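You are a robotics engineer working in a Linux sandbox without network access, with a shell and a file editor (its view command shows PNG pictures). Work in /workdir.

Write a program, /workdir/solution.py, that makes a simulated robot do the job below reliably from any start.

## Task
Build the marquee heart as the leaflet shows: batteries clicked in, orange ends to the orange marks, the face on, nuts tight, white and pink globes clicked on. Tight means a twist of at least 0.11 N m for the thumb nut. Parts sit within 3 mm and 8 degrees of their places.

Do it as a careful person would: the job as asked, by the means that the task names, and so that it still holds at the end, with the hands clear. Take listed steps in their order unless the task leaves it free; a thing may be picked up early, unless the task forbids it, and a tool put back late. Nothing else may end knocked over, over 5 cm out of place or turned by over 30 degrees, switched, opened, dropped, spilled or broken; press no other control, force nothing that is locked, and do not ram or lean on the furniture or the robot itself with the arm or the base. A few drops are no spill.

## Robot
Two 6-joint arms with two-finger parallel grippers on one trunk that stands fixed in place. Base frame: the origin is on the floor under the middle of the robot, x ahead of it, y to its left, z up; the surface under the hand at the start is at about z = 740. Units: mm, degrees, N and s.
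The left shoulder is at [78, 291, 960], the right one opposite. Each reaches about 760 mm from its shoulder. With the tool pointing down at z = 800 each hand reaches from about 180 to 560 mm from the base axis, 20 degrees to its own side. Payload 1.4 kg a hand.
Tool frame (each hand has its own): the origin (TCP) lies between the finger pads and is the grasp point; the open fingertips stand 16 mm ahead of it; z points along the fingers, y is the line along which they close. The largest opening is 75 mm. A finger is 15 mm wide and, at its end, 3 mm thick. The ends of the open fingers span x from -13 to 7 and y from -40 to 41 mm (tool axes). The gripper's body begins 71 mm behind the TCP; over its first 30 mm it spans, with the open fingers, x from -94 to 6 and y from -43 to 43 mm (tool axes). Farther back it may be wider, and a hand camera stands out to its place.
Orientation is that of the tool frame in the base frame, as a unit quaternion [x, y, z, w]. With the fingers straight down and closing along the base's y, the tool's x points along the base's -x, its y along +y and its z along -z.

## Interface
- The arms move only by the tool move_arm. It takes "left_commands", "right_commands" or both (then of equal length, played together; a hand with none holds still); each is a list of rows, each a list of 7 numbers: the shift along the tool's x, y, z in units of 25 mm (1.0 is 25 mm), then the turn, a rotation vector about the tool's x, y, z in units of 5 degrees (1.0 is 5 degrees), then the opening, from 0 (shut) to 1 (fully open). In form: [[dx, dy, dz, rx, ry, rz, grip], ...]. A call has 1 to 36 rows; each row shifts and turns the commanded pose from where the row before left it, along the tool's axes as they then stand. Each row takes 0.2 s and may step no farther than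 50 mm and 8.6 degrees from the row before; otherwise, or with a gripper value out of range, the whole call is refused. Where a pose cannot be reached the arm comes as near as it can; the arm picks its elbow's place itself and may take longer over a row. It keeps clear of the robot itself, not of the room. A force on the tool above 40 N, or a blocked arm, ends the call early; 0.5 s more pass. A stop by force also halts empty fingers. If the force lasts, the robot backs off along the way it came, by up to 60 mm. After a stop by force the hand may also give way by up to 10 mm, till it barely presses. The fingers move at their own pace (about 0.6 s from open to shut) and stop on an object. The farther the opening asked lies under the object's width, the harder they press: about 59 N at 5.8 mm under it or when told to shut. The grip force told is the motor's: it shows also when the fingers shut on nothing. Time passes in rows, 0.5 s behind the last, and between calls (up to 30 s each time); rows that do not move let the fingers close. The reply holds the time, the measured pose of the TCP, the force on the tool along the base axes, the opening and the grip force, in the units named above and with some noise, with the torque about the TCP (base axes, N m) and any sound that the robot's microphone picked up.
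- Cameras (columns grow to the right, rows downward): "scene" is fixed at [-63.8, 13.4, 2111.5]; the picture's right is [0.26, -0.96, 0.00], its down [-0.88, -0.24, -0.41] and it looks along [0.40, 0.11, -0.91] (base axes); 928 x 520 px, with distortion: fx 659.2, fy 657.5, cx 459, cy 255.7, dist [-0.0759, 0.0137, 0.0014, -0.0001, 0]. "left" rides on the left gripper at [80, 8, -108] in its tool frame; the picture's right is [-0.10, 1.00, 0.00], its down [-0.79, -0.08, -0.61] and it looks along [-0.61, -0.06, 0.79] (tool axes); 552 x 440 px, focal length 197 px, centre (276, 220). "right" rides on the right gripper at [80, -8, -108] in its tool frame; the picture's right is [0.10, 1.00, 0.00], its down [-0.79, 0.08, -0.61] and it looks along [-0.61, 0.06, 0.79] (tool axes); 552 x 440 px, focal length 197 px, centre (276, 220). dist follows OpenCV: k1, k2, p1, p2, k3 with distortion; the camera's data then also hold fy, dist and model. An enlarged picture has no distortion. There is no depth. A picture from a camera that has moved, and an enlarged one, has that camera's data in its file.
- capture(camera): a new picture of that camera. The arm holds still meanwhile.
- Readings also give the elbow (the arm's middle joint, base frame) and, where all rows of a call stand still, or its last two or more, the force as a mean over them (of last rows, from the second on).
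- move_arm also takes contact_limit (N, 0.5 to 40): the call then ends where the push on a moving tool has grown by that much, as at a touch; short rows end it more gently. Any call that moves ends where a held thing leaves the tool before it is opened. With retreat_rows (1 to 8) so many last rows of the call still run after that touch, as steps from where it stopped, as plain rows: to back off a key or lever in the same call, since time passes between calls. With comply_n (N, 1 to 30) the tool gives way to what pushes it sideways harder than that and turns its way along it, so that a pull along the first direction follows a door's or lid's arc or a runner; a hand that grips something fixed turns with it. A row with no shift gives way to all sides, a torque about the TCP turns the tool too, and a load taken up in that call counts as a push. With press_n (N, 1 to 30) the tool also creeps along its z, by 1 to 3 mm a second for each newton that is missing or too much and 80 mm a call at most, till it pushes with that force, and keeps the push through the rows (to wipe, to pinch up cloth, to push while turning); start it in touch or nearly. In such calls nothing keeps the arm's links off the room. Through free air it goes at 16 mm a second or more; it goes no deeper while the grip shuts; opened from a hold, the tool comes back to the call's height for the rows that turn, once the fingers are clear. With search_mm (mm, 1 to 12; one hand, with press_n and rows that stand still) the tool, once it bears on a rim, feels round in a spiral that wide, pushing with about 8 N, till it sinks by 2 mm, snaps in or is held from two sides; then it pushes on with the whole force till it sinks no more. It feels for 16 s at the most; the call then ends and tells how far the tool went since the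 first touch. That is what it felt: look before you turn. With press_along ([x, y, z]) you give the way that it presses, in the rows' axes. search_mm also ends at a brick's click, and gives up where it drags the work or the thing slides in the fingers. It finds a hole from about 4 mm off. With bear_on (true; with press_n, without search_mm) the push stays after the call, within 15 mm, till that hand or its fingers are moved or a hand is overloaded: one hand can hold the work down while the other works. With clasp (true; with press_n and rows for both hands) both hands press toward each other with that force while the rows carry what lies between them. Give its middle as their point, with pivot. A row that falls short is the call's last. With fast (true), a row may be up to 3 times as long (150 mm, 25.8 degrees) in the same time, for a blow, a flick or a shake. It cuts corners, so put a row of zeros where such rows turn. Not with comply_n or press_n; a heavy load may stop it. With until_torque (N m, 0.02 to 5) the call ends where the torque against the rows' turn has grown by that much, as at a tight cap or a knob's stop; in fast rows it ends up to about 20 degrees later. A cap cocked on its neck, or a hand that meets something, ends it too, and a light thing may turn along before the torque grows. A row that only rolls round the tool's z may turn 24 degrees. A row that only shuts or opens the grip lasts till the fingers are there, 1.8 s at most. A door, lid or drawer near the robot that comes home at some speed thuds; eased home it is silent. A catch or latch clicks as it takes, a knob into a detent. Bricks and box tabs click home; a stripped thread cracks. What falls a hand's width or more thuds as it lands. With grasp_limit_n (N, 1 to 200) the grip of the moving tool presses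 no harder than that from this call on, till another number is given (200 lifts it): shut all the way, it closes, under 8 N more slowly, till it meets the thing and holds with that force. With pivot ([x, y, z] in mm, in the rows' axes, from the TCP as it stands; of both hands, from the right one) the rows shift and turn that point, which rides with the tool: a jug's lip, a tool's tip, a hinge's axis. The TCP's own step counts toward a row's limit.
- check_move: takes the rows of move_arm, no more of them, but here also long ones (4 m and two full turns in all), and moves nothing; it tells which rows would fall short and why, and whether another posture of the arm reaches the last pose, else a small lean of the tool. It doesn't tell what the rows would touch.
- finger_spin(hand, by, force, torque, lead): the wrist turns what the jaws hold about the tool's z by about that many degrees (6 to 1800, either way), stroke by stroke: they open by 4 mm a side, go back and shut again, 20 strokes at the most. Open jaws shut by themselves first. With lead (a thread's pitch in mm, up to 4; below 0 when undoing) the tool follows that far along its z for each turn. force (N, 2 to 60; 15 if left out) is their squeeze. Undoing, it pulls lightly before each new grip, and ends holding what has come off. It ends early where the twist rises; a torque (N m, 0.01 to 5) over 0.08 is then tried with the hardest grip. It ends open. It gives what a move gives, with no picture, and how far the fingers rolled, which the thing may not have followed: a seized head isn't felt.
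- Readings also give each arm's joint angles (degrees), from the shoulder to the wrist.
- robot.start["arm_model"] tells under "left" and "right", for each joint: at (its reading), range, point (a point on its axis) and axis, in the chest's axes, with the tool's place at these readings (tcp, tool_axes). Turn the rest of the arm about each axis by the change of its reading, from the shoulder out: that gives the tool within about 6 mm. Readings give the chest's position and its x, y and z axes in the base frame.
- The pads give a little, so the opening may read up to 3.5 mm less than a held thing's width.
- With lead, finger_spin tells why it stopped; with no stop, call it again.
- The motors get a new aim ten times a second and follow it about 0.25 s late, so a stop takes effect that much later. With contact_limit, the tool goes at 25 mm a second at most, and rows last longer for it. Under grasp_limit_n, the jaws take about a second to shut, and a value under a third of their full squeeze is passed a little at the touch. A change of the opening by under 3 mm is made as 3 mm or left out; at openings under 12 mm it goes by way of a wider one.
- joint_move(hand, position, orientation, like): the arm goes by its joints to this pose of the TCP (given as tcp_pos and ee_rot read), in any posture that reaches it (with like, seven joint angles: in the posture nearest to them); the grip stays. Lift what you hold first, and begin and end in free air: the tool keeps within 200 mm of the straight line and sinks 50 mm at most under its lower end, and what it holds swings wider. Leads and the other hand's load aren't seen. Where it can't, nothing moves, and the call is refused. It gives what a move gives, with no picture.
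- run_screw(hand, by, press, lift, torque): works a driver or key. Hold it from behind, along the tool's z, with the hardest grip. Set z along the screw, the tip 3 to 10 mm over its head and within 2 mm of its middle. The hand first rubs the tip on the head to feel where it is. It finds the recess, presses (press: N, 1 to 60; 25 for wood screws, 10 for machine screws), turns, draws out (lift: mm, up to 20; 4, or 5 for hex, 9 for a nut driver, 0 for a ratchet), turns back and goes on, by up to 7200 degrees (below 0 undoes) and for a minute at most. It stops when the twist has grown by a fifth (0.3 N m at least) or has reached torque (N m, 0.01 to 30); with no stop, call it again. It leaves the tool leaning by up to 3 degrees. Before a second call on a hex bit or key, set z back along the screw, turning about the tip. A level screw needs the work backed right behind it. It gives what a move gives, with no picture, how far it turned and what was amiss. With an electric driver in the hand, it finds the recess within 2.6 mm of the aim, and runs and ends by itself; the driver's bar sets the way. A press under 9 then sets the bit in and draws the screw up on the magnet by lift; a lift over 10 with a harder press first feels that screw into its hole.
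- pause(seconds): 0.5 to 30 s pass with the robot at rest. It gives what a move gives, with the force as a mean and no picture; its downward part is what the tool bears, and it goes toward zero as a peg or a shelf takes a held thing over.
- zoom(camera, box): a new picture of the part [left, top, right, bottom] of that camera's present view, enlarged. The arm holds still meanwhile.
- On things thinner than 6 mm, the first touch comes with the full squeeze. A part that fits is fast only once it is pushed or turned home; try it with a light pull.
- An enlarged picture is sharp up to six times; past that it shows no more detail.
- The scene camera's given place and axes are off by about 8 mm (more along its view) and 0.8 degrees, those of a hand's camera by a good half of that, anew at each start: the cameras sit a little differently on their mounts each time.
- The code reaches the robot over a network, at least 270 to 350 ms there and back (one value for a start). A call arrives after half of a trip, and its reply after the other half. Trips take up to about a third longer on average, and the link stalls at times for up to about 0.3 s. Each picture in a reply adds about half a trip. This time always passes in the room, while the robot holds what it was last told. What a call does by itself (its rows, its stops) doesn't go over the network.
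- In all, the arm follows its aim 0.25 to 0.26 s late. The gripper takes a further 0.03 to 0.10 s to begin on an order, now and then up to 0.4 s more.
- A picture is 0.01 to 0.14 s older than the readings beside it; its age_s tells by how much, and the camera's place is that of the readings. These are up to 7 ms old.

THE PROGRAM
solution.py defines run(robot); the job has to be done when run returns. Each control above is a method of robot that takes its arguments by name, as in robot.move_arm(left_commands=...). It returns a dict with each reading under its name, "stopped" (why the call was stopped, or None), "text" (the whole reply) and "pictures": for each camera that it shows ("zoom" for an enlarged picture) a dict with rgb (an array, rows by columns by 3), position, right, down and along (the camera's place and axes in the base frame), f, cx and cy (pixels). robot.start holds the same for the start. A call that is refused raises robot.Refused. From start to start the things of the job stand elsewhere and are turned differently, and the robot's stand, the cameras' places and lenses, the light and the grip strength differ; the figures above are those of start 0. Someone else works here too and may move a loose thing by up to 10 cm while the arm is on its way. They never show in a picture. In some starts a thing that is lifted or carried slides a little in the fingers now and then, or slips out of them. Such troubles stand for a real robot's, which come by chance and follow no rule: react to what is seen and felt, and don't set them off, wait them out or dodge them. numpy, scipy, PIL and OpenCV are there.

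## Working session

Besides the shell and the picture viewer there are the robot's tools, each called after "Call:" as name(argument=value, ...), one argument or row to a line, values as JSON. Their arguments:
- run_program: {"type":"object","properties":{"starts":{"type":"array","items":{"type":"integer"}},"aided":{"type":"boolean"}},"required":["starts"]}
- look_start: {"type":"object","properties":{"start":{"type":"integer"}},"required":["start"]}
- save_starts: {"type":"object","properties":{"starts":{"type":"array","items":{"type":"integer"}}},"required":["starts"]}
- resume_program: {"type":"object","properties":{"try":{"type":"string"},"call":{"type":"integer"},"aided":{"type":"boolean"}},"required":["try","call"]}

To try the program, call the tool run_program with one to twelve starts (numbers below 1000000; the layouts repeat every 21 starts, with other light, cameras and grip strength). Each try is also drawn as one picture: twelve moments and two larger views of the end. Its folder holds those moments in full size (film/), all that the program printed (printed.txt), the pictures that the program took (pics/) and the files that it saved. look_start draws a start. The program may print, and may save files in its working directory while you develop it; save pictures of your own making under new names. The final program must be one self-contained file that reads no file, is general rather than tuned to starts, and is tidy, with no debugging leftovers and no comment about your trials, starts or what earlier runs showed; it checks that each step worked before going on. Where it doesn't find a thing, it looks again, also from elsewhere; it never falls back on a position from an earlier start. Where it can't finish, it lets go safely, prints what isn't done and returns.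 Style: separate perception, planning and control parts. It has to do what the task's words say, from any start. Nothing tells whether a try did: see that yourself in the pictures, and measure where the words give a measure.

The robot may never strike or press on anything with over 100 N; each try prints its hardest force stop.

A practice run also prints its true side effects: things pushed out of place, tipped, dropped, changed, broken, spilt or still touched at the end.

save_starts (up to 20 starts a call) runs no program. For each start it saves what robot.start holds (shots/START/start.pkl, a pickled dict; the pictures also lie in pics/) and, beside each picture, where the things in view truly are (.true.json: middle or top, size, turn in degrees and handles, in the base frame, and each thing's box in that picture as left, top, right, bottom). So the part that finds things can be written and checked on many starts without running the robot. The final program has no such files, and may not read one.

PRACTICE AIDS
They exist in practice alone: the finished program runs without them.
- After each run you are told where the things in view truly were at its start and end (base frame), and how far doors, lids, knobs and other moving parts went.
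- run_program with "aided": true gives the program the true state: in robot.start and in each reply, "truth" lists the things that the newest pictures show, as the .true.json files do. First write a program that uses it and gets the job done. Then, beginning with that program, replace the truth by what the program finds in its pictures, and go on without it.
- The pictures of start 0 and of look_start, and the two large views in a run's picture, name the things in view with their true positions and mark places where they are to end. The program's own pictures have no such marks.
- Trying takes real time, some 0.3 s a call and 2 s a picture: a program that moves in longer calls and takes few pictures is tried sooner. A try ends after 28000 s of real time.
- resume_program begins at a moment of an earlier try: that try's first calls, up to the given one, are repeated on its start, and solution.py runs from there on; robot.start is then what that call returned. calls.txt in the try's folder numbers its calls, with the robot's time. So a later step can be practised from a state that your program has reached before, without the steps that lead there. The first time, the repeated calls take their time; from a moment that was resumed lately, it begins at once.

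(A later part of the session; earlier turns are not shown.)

```bash
cd /workdir && sed -n 1,400p src/20_perception.py
```

```text
# ======================================================================================
# Perception
# ======================================================================================

PICTURE = np.array([552, 440])

# Weights of red, green and blue in which a thing is brighter than what lies round it.
REDNESS, WARMTH, LIGHT = np.array([1.0, -1.0, 0.0]), np.array([1.0, 0.0, -1.0]), np.array([0.2, 0.4, 0.4])
PINKNESS, BRASS = np.array([0.5, -1.4, 0.9]), np.array([0.1, 1.1, -1.2])
WHITE_ON_RED, WHITE_ON_WOOD = np.array([-0.5, 1.0, 0.0]), np.array([-0.7, 0.0, 1.0])


def grey_of(rgb, tint=np.ones(3), tolerance=0.4):
    """The colour that the grey table has in a picture, given a rough idea of it."""
    colours = np.asarray(rgb, float)[::6, ::6].reshape(-1, 3)
    evened = colours * tint.mean() / tint
    grey = colours[(evened.min(1) > 80) & (np.ptp(evened, axis=1) < tolerance * evened.max(1))]
    return np.median(grey, 0) if len(grey) > 300 else 160 * tint / tint.mean()


class View:
    """A hand camera's picture, with the state of the arm that took it."""

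    def __init__(self, picture, tint, model, q, slack, opening):
        self.model, self.q, self.slack, self.opening = model, q, slack, opening
        self.f, self.centre = picture["f"], np.array([picture["cx"], picture["cy"]]) - 0.5
        self.rgb = np.asarray(picture["rgb"], np.uint8)
        self.grey = grey_of(self.rgb, tint, 0.15)
        self.smooth = cv2.GaussianBlur(self.rgb, (0, 0), 0.8)
        self.place()

    def place(self):
        """Works out where the picture was taken and what the hand hides, by the arm's model as it stands."""
        self.tool = self.model.true_pose(self.q, self.slack)
        self.camera = self.tool @ self.model.mount
        self.eye = pos(self.camera)
        self.open = cv2.rectangle(np.ones(PICTURE[::-1], np.uint8), (0, 0), PICTURE - 1, 0, 5)
        self.hide(carry(self.tool, part) for part in hand_solids(self.opening))

    def hide(self, solids):
        for hull in map(self.hull, solids):
            cv2.polylines(cv2.fillConvexPoly(self.open, hull, 0), [hull], True, 0, 3 + round(self.f / 70))

    def depth(self, points):
        return np.maximum((points - self.eye) @ axis_of(self.camera), 1)

    def project(self, points):
        seen = (points - self.eye) @ rot(self.camera)
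        return seen[..., :2] / np.maximum(seen[..., 2:], 1) * self.f + self.centre

    def rays(self, pixels):
        return at_height((pixels - self.centre) / self.f, 1) @ rot(self.camera).T

    def on_level(self, pixels, z):
        rays = self.rays(pixels)
        return self.eye + rays * ((z - self.eye[2]) / np.minimum(rays[..., 2], -1e-3))[..., None]

    def colours(self, pixels):
        """The colours at a grid of pixels, with the table's grey as 1."""
        rgb = cv2.remap(self.smooth, pixels.astype(np.float32), None, cv2.INTER_LINEAR,
                        borderMode=cv2.BORDER_REPLICATE)
        return rgb / self.grey.astype(np.float32)

    def hull(self, corners):
        return cv2.convexHull(np.round(np.clip(self.project(corners), -2e4, 2e4)).astype(np.int32))

    def shows(self, points):
        """Which of these points are in the picture and not behind the hand."""
        return lookup(self.open, self.project(points)) > 0

    def cover(self, solids):
        """For each pixel, the depth of the nearest of these solids; 0 on the hand and the border."""
        depths = self.open * np.int16(9999)
        for depth, i in sorted(((self.depth(solid.mean(0)), i) for i, solid in enumerate(solids)), reverse=True):
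            cv2.fillConvexPoly(depths, self.hull(solids[i]), int(depth))
        return depths * self.open


def lookup(image, pixels):
    pixels = np.round(np.clip(pixels, 0, PICTURE - 1)).astype(int)
    return image[pixels[..., 1], pixels[..., 0]]


@dataclass
class Shape:
    """What a thing looks like: convex solids and upright walls, each with its colour weights."""
    solids: list  # (corners, weights or None if its outline isn't used)
    walls: list = field(default_factory=list)  # (points, normals, z if seen, z if turned away, weights)
    slabs: list = field(default_factory=list)  # solids that hide nothing
    rings: list = field(default_factory=list)  # circles on the end faces: (radius, z, weights)
    bands: list = field(default_factory=list)  # circles round its side: (radius, z, weights of what lies above)
    any_contrast: bool = False  # whether other changes of colour count as edges, too

    def edges(self, view, pose, others):
        """Points on the outlines in view, with their normals in the picture and their colour weights."""
        solids = [carry(pose, corners) for corners, _ in self.solids]
        parts = []
        for corners, (_, weights) in zip(solids, self.solids):
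            if weights is not None:
                parts.append((*silhouette(view, corners), weights, -14))
        eye = carry(inverse(pose), view.eye)
        for radius, z, weights in self.rings:
            if unit(eye - z * Z)[2] * np.sign(z) > 0.3:
                parts.append((*silhouette(view, carry(pose, lathe((radius, z), count=40))), weights, 14))
        for radius, z, weights in self.bands:
            points = carry(pose, lathe((radius, z), count=60)[circle(60) @ unit(eye[:2]) > 0.5])
            downhill = view.project(points) - view.project(points + axis_of(pose))
            parts.append((points, downhill[:, ::-1] * (-1, 1), weights, 24))
        for points, normals, z_seen, z_away, weights in self.walls:
            points = at_height(points, np.where(np.sum((eye[:2] - points) * normals, 1) > 0, z_seen, z_away))
            ahead = points + at_height(normals[:, ::-1] * (1, -1), 0)
            points, ahead = carry(pose, points), carry(pose, ahead)
            parts.append((points, view.project(ahead) - view.project(points), weights, 14))
        counts = [len(part[0]) for part in parts]
        points, tangents = (np.concatenate([part[i] for part in parts]) for i in (0, 1))
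        weights, nearer = (np.repeat([part[i] for part in parts], counts, 0) for i in (2, 3))
        normals = unit(tangents[:, ::-1] * (1, -1))
        cover = view.cover([*solids, *others])
        clear = lookup(cover, view.project(points) + 3 * normals) > np.maximum(view.depth(points) - nearer, 0)
        return points[clear], normals[clear], weights[clear]


def silhouette(view, corners):
    """Points round a convex solid's outline, with its tangents in the picture."""
    pixels = np.clip(view.project(corners), -2e4, 2e4)
    order = cv2.convexHull(pixels.astype(np.float32), returnPoints=False)[:, 0]
    order = np.r_[order, order[0]]
    sides = np.diff(pixels[order], axis=0)
    gone = np.r_[0, np.cumsum(length(sides))]
    marks = np.linspace(0, gone[-1], int(np.clip(gone[-1] / 4, 6, 100)), endpoint=False)
    points = np.stack([np.interp(marks, gone, corners[order, i]) for i in range(3)], 1)
    return points, sides[np.clip(np.searchsorted(gone, marks) - 1, 0, None)]


def find_edges(view, points, normals, weights, reach, any_contrast):
    """How many pixels out along each normal the picture's edge lies, and its contrast."""
    steps = np.maximum(reach * view.f / view.depth(points), 3.0) / 14
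    offsets = steps[:, None] * np.arange(-18, 19)
    colours = view.colours(view.project(points)[:, None] + offsets[..., None] * normals[:, None])
    gap = int(np.clip(round(1.2 / np.median(steps)), 1, 3))
    change = ndimage.gaussian_filter1d(np.roll(colours, gap, 1) - np.roll(colours, -gap, 1), gap / 3, axis=1)
    fall = np.sum(change * weights[:, None], -1)
    if any_contrast:
        fall = np.maximum(fall, 0.4 * length(change))
    best = 5 + np.argmax((fall * np.exp(-(np.arange(-18, 19) / 18) ** 2))[:, 5:-5], 1)
    before, peak, after = (fall[np.arange(len(best)), best + i] for i in (-1, 0, 1))
    fine = np.clip((after - before) / np.maximum(2 * (2 * peak - before - after), 1e-6), -1, 1)
    return (best - 18 + fine) * steps, peak


@dataclass
class Sighting:
    """A pose fitted to pictures, of which view is the last."""
    view: View
    camera: np.ndarray  # where the camera was taken to be
    pose: np.ndarray
    weight: np.ndarray  # inverse covariance of a twist of the pose, from the pictures alone
    count: int  # edge points that should show
    share: float  # of those, how many do

    @property
    def merit(self):
        return self.count * (self.share - 0.5)


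def edge_misses(view, shape, pose, others, reach):
    """For each point of the outline: its offset, the trust in it, pixels per mm, and its slopes."""
    points, normals, weights = shape.edges(view, pose, others)
    if len(points) < 3:
        return np.zeros((0, 10))
    offsets, contrast = find_edges(view, points, normals, weights, reach, shape.any_contrast)
    scale = view.f / view.depth(points)
    lean = np.sum(normals * (view.project(points) - view.centre), 1) / view.f
    push = np.c_[normals, -lean] @ rot(view.camera).T * scale[:, None]
    trust = np.clip((contrast - 0.015) / 0.04, 0, 1)
    return np.c_[offsets, trust, scale, push, np.cross(points - pos(pose), push), np.ones(len(push))]


def fit(views, shape, guess, spread, others=(), reaches=(4, 2, 1)):
    """Fits a shape's edges to pictures. spread is how far off the guess may be, as a twist.

    Edges are sought within each of the reaches (mm) in turn. A seventh unknown takes up blur.
    """
    prior = np.diag(1 / np.r_[spread, 0.25] ** 2)
    pose = guess
    for reach in reaches:
        misses = np.concatenate([edge_misses(view, shape, pose, others, reach) for view in views])
        if len(misses) < 8:
            return Sighting(views[-1], views[-1].camera, guess, np.zeros((6, 6)), len(misses), 0.0)
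        (offsets, trust, scale), slopes, step = misses[:, :3].T, misses[:, 3:], np.zeros(7)
        for tolerance in np.geomspace(reach, reach / 4, 5):
            tolerance = np.maximum(tolerance * scale, 1.0)
            belief = trust / (1 + ((offsets - slopes @ step) / tolerance) ** 2) ** 2 / tolerance ** 2
            weight = slopes.T @ (belief[:, None] * slopes)
            pull = prior @ np.r_[twist_between(pose, guess), 0]
            step = np.linalg.solve(weight + prior, slopes.T @ (belief * offsets) + pull)
        pose = nudged(pose, step[:6])
    share = np.mean(trust * (np.abs(offsets - slopes @ step) < np.maximum(0.45 * scale, 1.2)))
    weight = weight[:6, :6] - np.outer(weight[:6, 6], weight[6, :6]) / (weight[6, 6] + prior[6, 6])
    return Sighting(views[-1], views[-1].camera, pose, weight, len(misses), share)


def inset(corners, by):
    """A polygon with its sides moved inward."""
    sides = unit(np.roll(corners, -1, 0) - corners)[:, ::-1] * (1, -1)
    before = np.roll(sides, 1, 0)
    return corners - by * (sides + before) / (1 + np.sum(sides * before, 1))[:, None]


def rim_solids(wall, low, high):
    ring = np.stack([OUTLINE, inset(OUTLINE, wall)], 1)
    pieces = np.concatenate([ring, np.roll(ring, -1, 0)], 1)
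    return [(prism(piece, low, high), None) for piece in pieces]


def hole_walls(centres, radius, z_seen, z_away, weights):
    return [(centre + radius * circle(16), -circle(16), z_seen, z_away, weights) for centre in centres]


def make_shapes():
    outer, outward = along_polygon(OUTLINE, 4)
    inner, inward = along_polygon(inset(OUTLINE, BOX_WALL)[::-1], 4)
    cone = ((POST_RADIUS, POST_SHOULDER), (POST_TIP_RADIUS, POST_TOP))
    posts = [(lathe((POST_RADIUS, BOX_FLOOR), *cone, centre=post), WHITE_ON_WOOD) for post in POSTS]
    post_tops = [(lathe(*cone, centre=post), WHITE_ON_RED) for post in POSTS]
    post_tops += rim_solids(FACE_WALL, BOX_HEIGHT, BOX_HEIGHT + FACE_HEIGHT)
    leds = [lathe((LED_RADIUS, POST_TOP), (LED_RADIUS, LED_TOP), centre=post) for post in POSTS]
    studs = [lathe((STUD_RADIUS, DECK), (STUD_RADIUS, STUD_TOP), centre=stud) for stud in STUDS]
    spacers = [lathe((6, BOX_FLOOR), (6, BOX_HEIGHT), centre=stud) for stud in STUDS]
    holders = [block((side * HOLDER_GAP, side * HOLDER_END), (y - 10.5, y + 10.5), (BOX_FLOOR, HOLDER_TOP))
               for _, y in HOLDERS for side in (-1, 1)]
    beds = [block((-HOLDER_END, HOLDER_END), (y - 10.5, y + 10.5), (BOX_FLOOR, HOLDER_FLOOR)) for _, y in HOLDERS]
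    halves = [OUTLINE[side * OUTLINE[:, 0] >= 0] for side in (-1, 1)]
    ball = lathe(*(BALL * circle(40)[np.arange(-10, 11)]), count=40)
    neck = lathe((NECK_RADIUS, -NECK_END), (NECK_RADIUS, -9))
    return {
        "box": Shape(rim_solids(BOX_WALL, 0, BOX_HEIGHT) + posts
                     + [(solid, None) for solid in leds + studs + spacers + holders],
                     [(outer, outward, BOX_HEIGHT, BOX_HEIGHT, WARMTH + 0.15 * LIGHT),
                      (inner, inward, BOX_HEIGHT, BOX_HEIGHT, 0.5 * WARMTH + 0.5 * LIGHT)],
                     beds + [prism(half, 0, BOX_FLOOR) for half in halves]),
        "face": Shape(rim_solids(FACE_WALL, 0, FACE_HEIGHT),
                      [(outer, outward, 0, FACE_HEIGHT, REDNESS)]
                      + hole_walls(POSTS, POST_HOLE, 0, FACE_PLATE, REDNESS)
                      + hole_walls(STUDS, STUD_HOLE, 0, FACE_PLATE, REDNESS),
                      [prism(half, 0, FACE_PLATE) for half in halves]),
        "heart": Shape(post_tops, [(outer, outward, BOX_HEIGHT, BOX_HEIGHT + FACE_HEIGHT, REDNESS)]),
        "post tops": Shape(post_tops),
        "white globe": Shape([(ball, LIGHT), (neck, LIGHT)], any_contrast=True),
        "pink globe": Shape([(ball, PINKNESS), (neck, PINKNESS)]),
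        "nut": Shape([(lathe((NUT_RADIUS, -NUT_HALF), (NUT_RADIUS, NUT_HALF), count=40), BRASS),
                      (lathe((HUB_RADIUS, -HUB_END), (HUB_RADIUS, -NUT_HALF)), BRASS)],
                     rings=[(NUT_RADIUS, NUT_HALF, BRASS), (NUT_BORE, NUT_HALF, -BRASS),
                            (HUB_RADIUS, -HUB_END, BRASS), (NUT_BORE, -HUB_END, -BRASS)], any_contrast=True),
        "battery": Shape([(lathe((CELL_RADIUS, -CELL_HALF), (CELL_RADIUS, CELL_BAND)), -WARMTH),
                          (lathe((CELL_RADIUS, CELL_BAND), (CELL_RADIUS, CELL_HALF)), REDNESS)],
                         bands=[(CELL_RADIUS, CELL_BAND, WARMTH)], any_contrast=True),
    }


SHAPES = make_shapes()


def spread_of(across, up, tilt, yaw):
    """How far off a pose may be, from mm and degrees."""
    return np.array([across, across, up, tilt * DEG, tilt * DEG, yaw * DEG])


def from_above(view, points):
    """The picture's colours at a grid of points, and which of the points are in view."""
    return view.colours(view.project(points)), view.shows(points)


def find_heart(view, kind, centre, radius):
    """The best match of the box, the face or the two together, within a radius of a point."""
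    cell = 3.0
    ticks = np.arange(-radius - 150, radius + 150, cell)
    grid = np.stack(np.meshgrid(ticks, ticks), -1) + centre[:2]
    colours, seen = from_above(view, at_height(grid, TABLE + {"face": 10, "box": 16, "heart": 34}[kind]))
    red, green, blue = np.moveaxis(colours, -1, 0)
    alike = (blue < 0.8 * red) & (green > 0.72 * red) if kind == "box" else green + blue < 0.95 * red
    evidence = (seen * (2.0 * alike - 1)).astype(np.float32)
    matches = []
    for yaw in np.arange(0, 360, 8) * DEG:
        inside = np.zeros((101, 101), np.float32)
        cv2.fillPoly(inside, [np.round(OUTLINE @ about(Z, yaw)[:2, :2].T / cell + 50).astype(np.int32)], 1)
        template = 3 * inside - 2 * cv2.dilate(inside, np.ones((9, 9)))
        _, score, _, corner = cv2.minMaxLoc(cv2.matchTemplate(evidence, template, cv2.TM_CCORR))
        matches.append((score, yaw, tuple(grid[corner[1] + 50, corner[0] + 50])))
    sightings = [fit([view], SHAPES[kind], frame(about(Z, yaw), at_height(place, TABLE)),
                     spread_of(20, 20, 4, 10), reaches=(16, 12, 8, 5, 3, 2, 1))
                 for _, yaw, place in sorted(matches)[-5:]]
    return max(sightings, key=lambda sighting: sighting.merit)


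def locate_heart(views, kind):
    """The box, the face or the two together, lying on the table, from the picture that shows it best."""
    sightings = [find_heart(view, kind, view.on_level(PICTURE * (0.5, 0.35), TABLE), 200) for view in views]
    best = max(sightings, key=lambda sighting: sighting.merit)
    if best.merit < 30:
        return None
    return Thing(kind, frame(about(Z, yaw_of(best.pose)), at_height(pos(best.pose), TABLE)))


def calibrate(models, landmarks):
    """Fits the arms' errors to lists of sightings, each list of one thing that lay flat on the table.

    Returns the poses of those things.
    """
    size = len(ArmModel.SPREAD)
    floor = np.diag(spread_of(0.3, 0.3, 0.1, 0.1) ** 2)
    groups = []
    for model in models:
        seen = [(i, s) for i, sightings in enumerate(landmarks) for s in sightings if s.view.model is model]
        columns = [(i, s.view.q, s.view.slack, s.camera, s.pose,
                    np.linalg.inv(np.linalg.cholesky(np.linalg.inv(s.weight) + floor))) for i, s in seen]
        groups.append([np.array(column) for column in zip(*columns)])

    def adopt(values):
        for i, model in enumerate(models):
            model.errors = values[i * size:(i + 1) * size] * model.SPREAD
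        places = values[len(models) * size:].reshape(-1, 3)
        return frame(about(Z, places[:, 2] * DEG), at_height(places, TABLE))

    def misses(values):
        poses = adopt(values)
        parts = [values[:len(models) * size]]
        for model, (index, q, slack, camera, pose, scale) in zip(models, groups):
            expected = camera @ inverse(model.true_pose(q, slack) @ model.mount) @ poses[index]
            miss = (scale @ twist_between(pose, expected)[..., None])[..., 0]
            parts.append((miss / (1 + (length(miss)[:, None] / 5) ** 2) ** 0.25).ravel())
        return np.concatenate(parts)

    first = [model.errors / model.SPREAD for model in models]
    first += [np.r_[pos(seen[-1].pose)[:2], yaw_of(seen[-1].pose) / DEG] for seen in landmarks]
    return adopt(least_squares(misses, np.concatenate(first), max_nfev=25, ftol=1e-4).x)


@dataclass(eq=False)
class Thing:
    kind: str
    pose: np.ndarray
    quality: float = 0.0  # how well it was seen
    views: list = field(default_factory=list)  # close looks at it as it now lies
    seat: np.ndarray = None  # its pose in the frame of the box, once it is built in
    tries: int = 0  # how often it has been chosen

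    @property
    def centre(self):
        return pos(self.pose)

    @property
    def axis(self):
        return axis_of(self.pose)

    @property
    def solids(self):
        return [carry(self.pose, corners) for corners, _ in SHAPES[self.kind].solids]

    @property
    def bulk(self):
        return self.solids + [carry(self.pose, corners) for corners in SHAPES[self.kind].slabs]


def looks_like(kind, colours):
    """Which colours are those of this kind of thing (of a battery: its blue part)."""
    red, green, blue = np.moveaxis(colours, -1, 0)
    if kind == "white globe":
        return (green > 0.7) & (red < 1.22 * green) & (blue > 0.8 * green) & (blue < 1.12 * red)
    if kind == "pink globe":
        return (red > 1.25 * green) & (blue > 1.1 * green) & (blue > 0.5 * red) & (red > 0.45)
    if kind == "nut":
        return (green - blue > 0.33 * red) & (green > 0.6 * red) & (red > 0.2)
    if kind == "orange":
        return (green < 0.66 * red) & (green > 0.42 * red) & (blue < 0.62 * green) & (red > 0.6)
    return (blue > 1.4 * red) & (blue > 0.3)


def roundness(view, light, grid, cell):
    """For each point of a grid, how much of a ball's outline shows round it."""
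    slope = np.stack(np.gradient(light)[::-1], -1)
    slope = (slope / np.maximum(length(slope), 0.03)[..., None]).astype(np.float32)
    lean = (grid - view.eye)[..., :2] / (view.eye - grid)[..., 2:]
    cells = np.stack(np.indices(light.shape)[::-1], -1)
    total = 0
    for way in circle(20):
        stretched = way + lean * (lean @ way / (1 + np.hypot(1, length(lean))))[..., None]
        there = cv2.remap(slope, (cells + stretched * BALL / cell).astype(np.float32), None, cv2.INTER_NEAREST)
        total = total + (there @ way) ** 4 / 20
    return cv2.GaussianBlur(total, (0, 0), 0.7) - 0.1


def spots(view, kind, centre, radius):
    """Points near centre where the picture has a patch of that kind's colour and size."""
    cell = 1.5
    ticks = np.arange(-radius - 24, radius + 24, cell)
    grid = at_height(np.stack(np.meshgrid(ticks, ticks), -1) + centre[:2], centre[2])
    colours, seen = from_above(view, grid)
    alike = (looks_like(kind, colours) & seen).astype(np.float32)
    score = cv2.GaussianBlur(alike, (0, 0), 6 / cell)
```

```bash
cd /workdir && sed -n 400,640p src/20_perception.py
```

```text
    score = cv2.GaussianBlur(alike, (0, 0), 6 / cell)
    if kind == "white globe":
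        score = (score > 0.75) * roundness(view, colours @ LIGHT, grid, cell)
    peaks = (score == ndimage.maximum_filter(score, 13)) & (score > 0.33) & (length(grid - centre) < radius)
    labels, count = ndimage.label(ndimage.binary_dilation(peaks, iterations=2))
    return [grid[labels == i].mean(0) for i in range(1, count + 1)]


def likely_poses(view, kind, spot):
    """The ways in which a thing that shows at this spot may be lying."""
    around = at_height(circle(12), 0)
    if kind == "nut":
        axes = [Z, -Z, *around]
    elif kind == "battery":
        orange = looks_like("orange", view.colours(view.project(
            spot + np.arange(12, 42, 2)[:, None, None] * at_height(circle(72), 0))))
        axis = at_height(circle(72), 0)[np.argmax(ndimage.uniform_filter1d(orange.mean(0), 5, mode="wrap"))]
        return [frame_along(axis, spot + shift * axis) for shift in (0, 4, 8, 12, 16)]
    else:
        axes = [Z, *(around + 0.15 * Z), *(around[::2] - 0.7 * Z), *(around[1::2] + Z)]
    return [frame_along(axis, spot) for axis in axes]


def has_colour(view, thing):
    middle = thing.centre - (thing.kind == "battery") * 8 * thing.axis
    ring = view.project(middle) + circle(16) * 5.5 * view.f / view.depth(middle)
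    return looks_like(thing.kind, view.colours(ring[None])).mean() > 0.45


def fit_held(view, kind, hold, slack):
    """How a thing sits in the fingers: within slack (mm) of a given hold, unless it has clearly slid."""
    shape = SHAPES[kind]
    stayed = fit([view], shape, view.tool @ hold, slack * spread_of(1, 1, 1.5, 1.5), reaches=(slack + 1, 1.5, 1))
    if stayed.share > 0.85:
        return stayed
    slides = [np.r_[0.82 * shift, -hold[1, 3], 0.57 * shift, 0, tilt * DEG, 0]
              for shift, tilt in product(np.arange(-7.5, 8, 2.5), (-36, -18, 0, 18, 36))]
    slid = max((fit([view], shape, view.tool @ nudged(hold, slide), spread_of(1.5, 1.5, 6, 6), reaches=(2, 1.5, 1))
                for slide in slides), key=lambda sighting: sighting.merit)
    return slid if slid.share > max(stayed.share + 0.14, 0.6) else stayed


def marked_end(views, box, holder):
    """The direction along the box's x in which a battery holder has its orange mark."""
    ends = [carry(box, at_height(holder + np.c_[np.full(9, side * (HOLDER_END - 2)), -6:6:9j], HOLDER_TOP))
            for side in (-1, 1)]
    looks = [from_above(view, np.array(ends)) for view in views]
    redness = sum((colours @ REDNESS).sum(1) for colours, seen in looks if seen.all())
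    return X if redness[1] > redness[0] else -X


def sharpness(view, points):
    """How well a picture shows these points: from near, from above and enlarged."""
    sight = view.eye - points
    return view.shows(points) * 60 * view.f ** 0.3 * sight[..., 2] ** 2 / length(sight) ** 3


def mosaic(views, height):
    """The colours of the map's cells at a height over the table, each from the pictures that show it best."""
    grid = at_height(GRID[::2, ::2] + 0.5, TABLE + height)
    total, weights = 0, 1e-30
    for view in views:
        weight = sharpness(view, grid)[..., None] ** 10
        total, weights = total + weight * view.colours(view.project(grid)), weights + weight
    return cv2.resize(np.float32(total / weights), GRID_SHAPE[::-1])


def patches(mask, width, area):
    """The outlines of a mask's patches that are at least so wide and so large."""
    solid = cv2.morphologyEx(np.uint8(mask), cv2.MORPH_OPEN, np.ones((width, width)))
    outlines = cv2.findContours(solid, cv2.RETR_EXTERNAL, cv2.CHAIN_APPROX_SIMPLE)[0]
    return [outline for outline in outlines if cv2.contourArea(outline) >= area]


def filled(outline):
    return cv2.fillPoly(np.zeros(GRID_SHAPE, np.uint8), [np.int32(np.round(outline))], 1) > 0


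def rectangle_round(outline):
    return filled(cv2.boxPoints(cv2.minAreaRect(outline)))


def distance_from(mask):
    return cv2.distanceTransform(np.uint8(~mask), cv2.DIST_L2, 5)


def footprint(heart):
    return filled((carry(heart.pose, at_height(OUTLINE, 0))[:, :2] - GRID_ORIGIN)[:, ::-1])


class Scene:
    """What is known of the table and of the things on it."""

    def __init__(self):
        x, y = np.moveaxis(GRID, -1, 0)
        self.walls = np.uint8(np.select([y < -590, in_trunk(GRID)], [WALL, 235]))
        self.ground = np.maximum(self.walls, np.uint8(np.clip(2 * (x - 600), 40, WALL)))
        self.level = np.zeros(GRID_SHAPE, np.uint8)  # the height of what things lie on
        self.open_table = np.ones(GRID_SHAPE, bool)
        self.front = 0  # x of the table's edge
        self.box = self.face = None
        self.parts = []

    @property
    def things(self):
        return [thing for thing in (self.box, self.face, *self.parts) if thing]

    @property
    def box_looks(self):
        return "box" if self.face.seat is None else "heart"

    def loose(self, kind):
        return [thing for thing in self.things if thing.kind == kind and thing.seat is None]

    def move_box(self, pose):
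        """Notes where the box now stands, with all that is built into it."""
        self.box.pose = frame(about(Z, yaw_of(pose)), at_height(pos(pose), TABLE))
        for thing in self.things:
            if thing.seat is not None:
                thing.pose = self.box.pose @ thing.seat

    def solids_near(self, point, radius, but=()):
        return [solid for thing in self.things if thing not in but
                for solid in thing.solids if length(solid[0] - point) < radius]

    def map_table(self, views):
        """Finds the table's edge, the boards with their pegs, and the leaflet and the cartons behind."""
        colours = mosaic(views, BOARD_HEIGHT + 2)
        red, green, blue = np.moveaxis(colours, -1, 0)
        x, y = np.moveaxis(GRID, -1, 0)
        grey = (np.abs(red - blue) < 0.16 * green) & (green > 0.65)
        self.front = GRID_ORIGIN[0] + np.argmax(grey.mean(1) > 0.55)
        table = x >= self.front
        spare = table & (distance_from(footprint(self.box) | footprint(self.face)) > 14)

        tall = (x > 880) | ((x > 720) & (y > 470))
        pictures = patches(spare & (x > 580) & (green < 0.8 * red) & (blue > 0.9 * green), 9, 2500)
        if pictures:
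            tall |= distance_from(rectangle_round(np.concatenate(pictures))) < 30
        boards = np.zeros(GRID_SHAPE, bool)
        brown = (blue < 0.75 * red) & (blue < green) | (distance_from(looks_like("battery", colours)) < 4)
        for outline in patches(spare & ~tall & brown, 27, 3000):
            patch = filled(outline)
            if x[patch].min() > 650:
                tall |= patch
            else:
                rectangle = rectangle_round(outline)
                boards |= rectangle if patch.sum() > 0.7 * rectangle.sum() else patch
        wood = np.median(green[boards]) if boards.any() else 1
        pegs = boards & (green > 1.45 * wood) & (blue < 0.85 * green) & (blue > 0.55 * green)

        self.level = np.uint8(BOARD_HEIGHT * boards)
        heights = self.level + PEG_HEIGHT * pegs + 2.2 * np.cumsum(tall, 0)
        self.ground = np.maximum(self.walls, np.uint8(heights.clip(max=WALL)))
        self.open_table = table & (self.ground < 30)

    def support(self, point):
        """The z of what a thing at this point lies on."""
        for heart, height in ((self.face, FACE_PLATE), (self.box, BOX_FLOOR)):
            if cv2.pointPolygonTest(np.float32(OUTLINE), carry(inverse(heart.pose), point)[:2].tolist(), False) > 0:
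                return heart.centre[2] + height
        return TABLE + on_map(self.level, point)

    def lift_of(self, thing):
        return min(solid[:, 2].min() for solid in thing.solids) - self.support(thing.centre)

    def likelihood(self, thing, expected):
        """Up to 1, by how well a thing could rest in its pose, and whether that is the expected one."""
        toppling = "globe" in thing.kind and 8 * DEG < angle_between(thing.axis, Z) < 48 * DEG
        surprising = expected and angle_between(thing.axis, expected.axis) > 15 * DEG
        return np.interp(abs(self.lift_of(thing)), (3, 7), (1, 0.75)) * (1 - 0.7 * toppling) * (0.9 if surprising else 1)

    def identify(self, views, kind, spot, expected=None):
        """The thing of that kind at a spot, if the pictures bear it out."""
        shape, others = SHAPES[kind], self.solids_near(spot, 70, but=[expected])
        if "globe" in kind:
            ball = Shape(shape.solids[:1], any_contrast=shape.any_contrast)
            ball = fit(views, ball, frame(position=spot), spread_of(5, 6, 1, 1), others, (5, 3, 2))
            if ball.share < 0.35:
                return None
            spot = pos(ball.pose)

        def refined(guesses, reaches):
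            tilts = [15 if "globe" in kind and guess[2, 2] < 0.99 else 0.7 for guess in guesses]
            tries = [fit(views, shape, guess, spread_of(4, 5, tilt, 20), others, reaches)
                     for guess, tilt in zip(guesses, tilts)]
            return sorted(tries, key=lambda seen: seen.merit * self.likelihood(Thing(kind, seen.pose), expected))

        guesses = [seen.pose for seen in refined(likely_poses(views[-1], kind, spot), (4, 2))[-4:]]
        best = refined(guesses + ([frame(rot(expected.pose), spot)] if expected else []), (2, 1))[-1]
        thing = Thing(kind, best.pose, best.share)
        if best.share < 0.5 or best.count < 15 or not has_colour(views[-1], thing):
            return None
        sight = views[-1].eye - thing.centre
        thing.pose = shifted(thing.pose, sight / sight[2] * max(-1.5 - self.lift_of(thing), 0))
        return thing

    def recheck(self, view, thing):
        """Revises a part's pose by a close picture. Returns whether it is still about where it was."""
        near = sorted(spots(view, thing.kind, thing.centre, 24), key=lambda spot: length(spot - thing.centre))
        for spot in near + [thing.centre]:
            seen = self.identify([view], thing.kind, spot, thing)
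            if seen and not self.is_known(view, thing.kind, seen.centre, but=thing):
                earlier = [old for old in thing.views if in_line(old, seen.centre, thing.centre, 5)]
                earlier = sorted(earlier, key=lambda old: length(old.eye - view.eye))[-1:]
                seen = earlier and self.identify([*earlier, view], thing.kind, seen.centre, thing) or seen
                thing.pose = fit([view], SHAPES[thing.kind], seen.pose, spread_of(2, 0.3, 0.3, 1), reaches=(2, 1)).pose
                thing.quality, thing.views = seen.quality, [*earlier, view]
                return True
        return False

    def is_known(self, view, kind, point, also=(), but=None):
        return any(in_line(view, point, thing.centre) for thing in (*self.parts, *also)
                   if thing.kind == kind and thing is not but)

    def spot_things(self, views, kind, centre=None, radius=230):
        """Things of a kind that show in the pictures and aren't known yet, the best seen first.

        They are sought at about the height of centre; without one, on the table."""
        found = []
        for view in views:
            middle = view.on_level(PICTURE * (0.5, 0.35), TABLE + 14) if centre is None else centre
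            for spot in spots(view, kind, middle, radius):
                rests = on_map(self.open_table, spot) and 0 < spot[2] - self.support(spot) < 25
                if not rests or self.is_known(view, kind, spot, found):
                    continue
                helpers = sorted((other for other in views if other.shows(spot) and length(other.eye - view.eye) > 60),
                                 key=lambda other: sharpness(other, spot))[-2:]
                thing = self.identify([view], kind, spot)
                if thing and helpers:
                    thing = self.identify([*helpers, view], kind, thing.centre) or thing
                found += [thing] if thing and not self.is_known(view, kind, thing.centre, found) else []
        return sorted(found, key=lambda thing: -thing.quality)


def in_line(view, a, b, within=17):
    """Whether two points show at nearly the same place."""
    return length(view.project(a) - view.project(b)) * view.depth(a) / view.f < within
```

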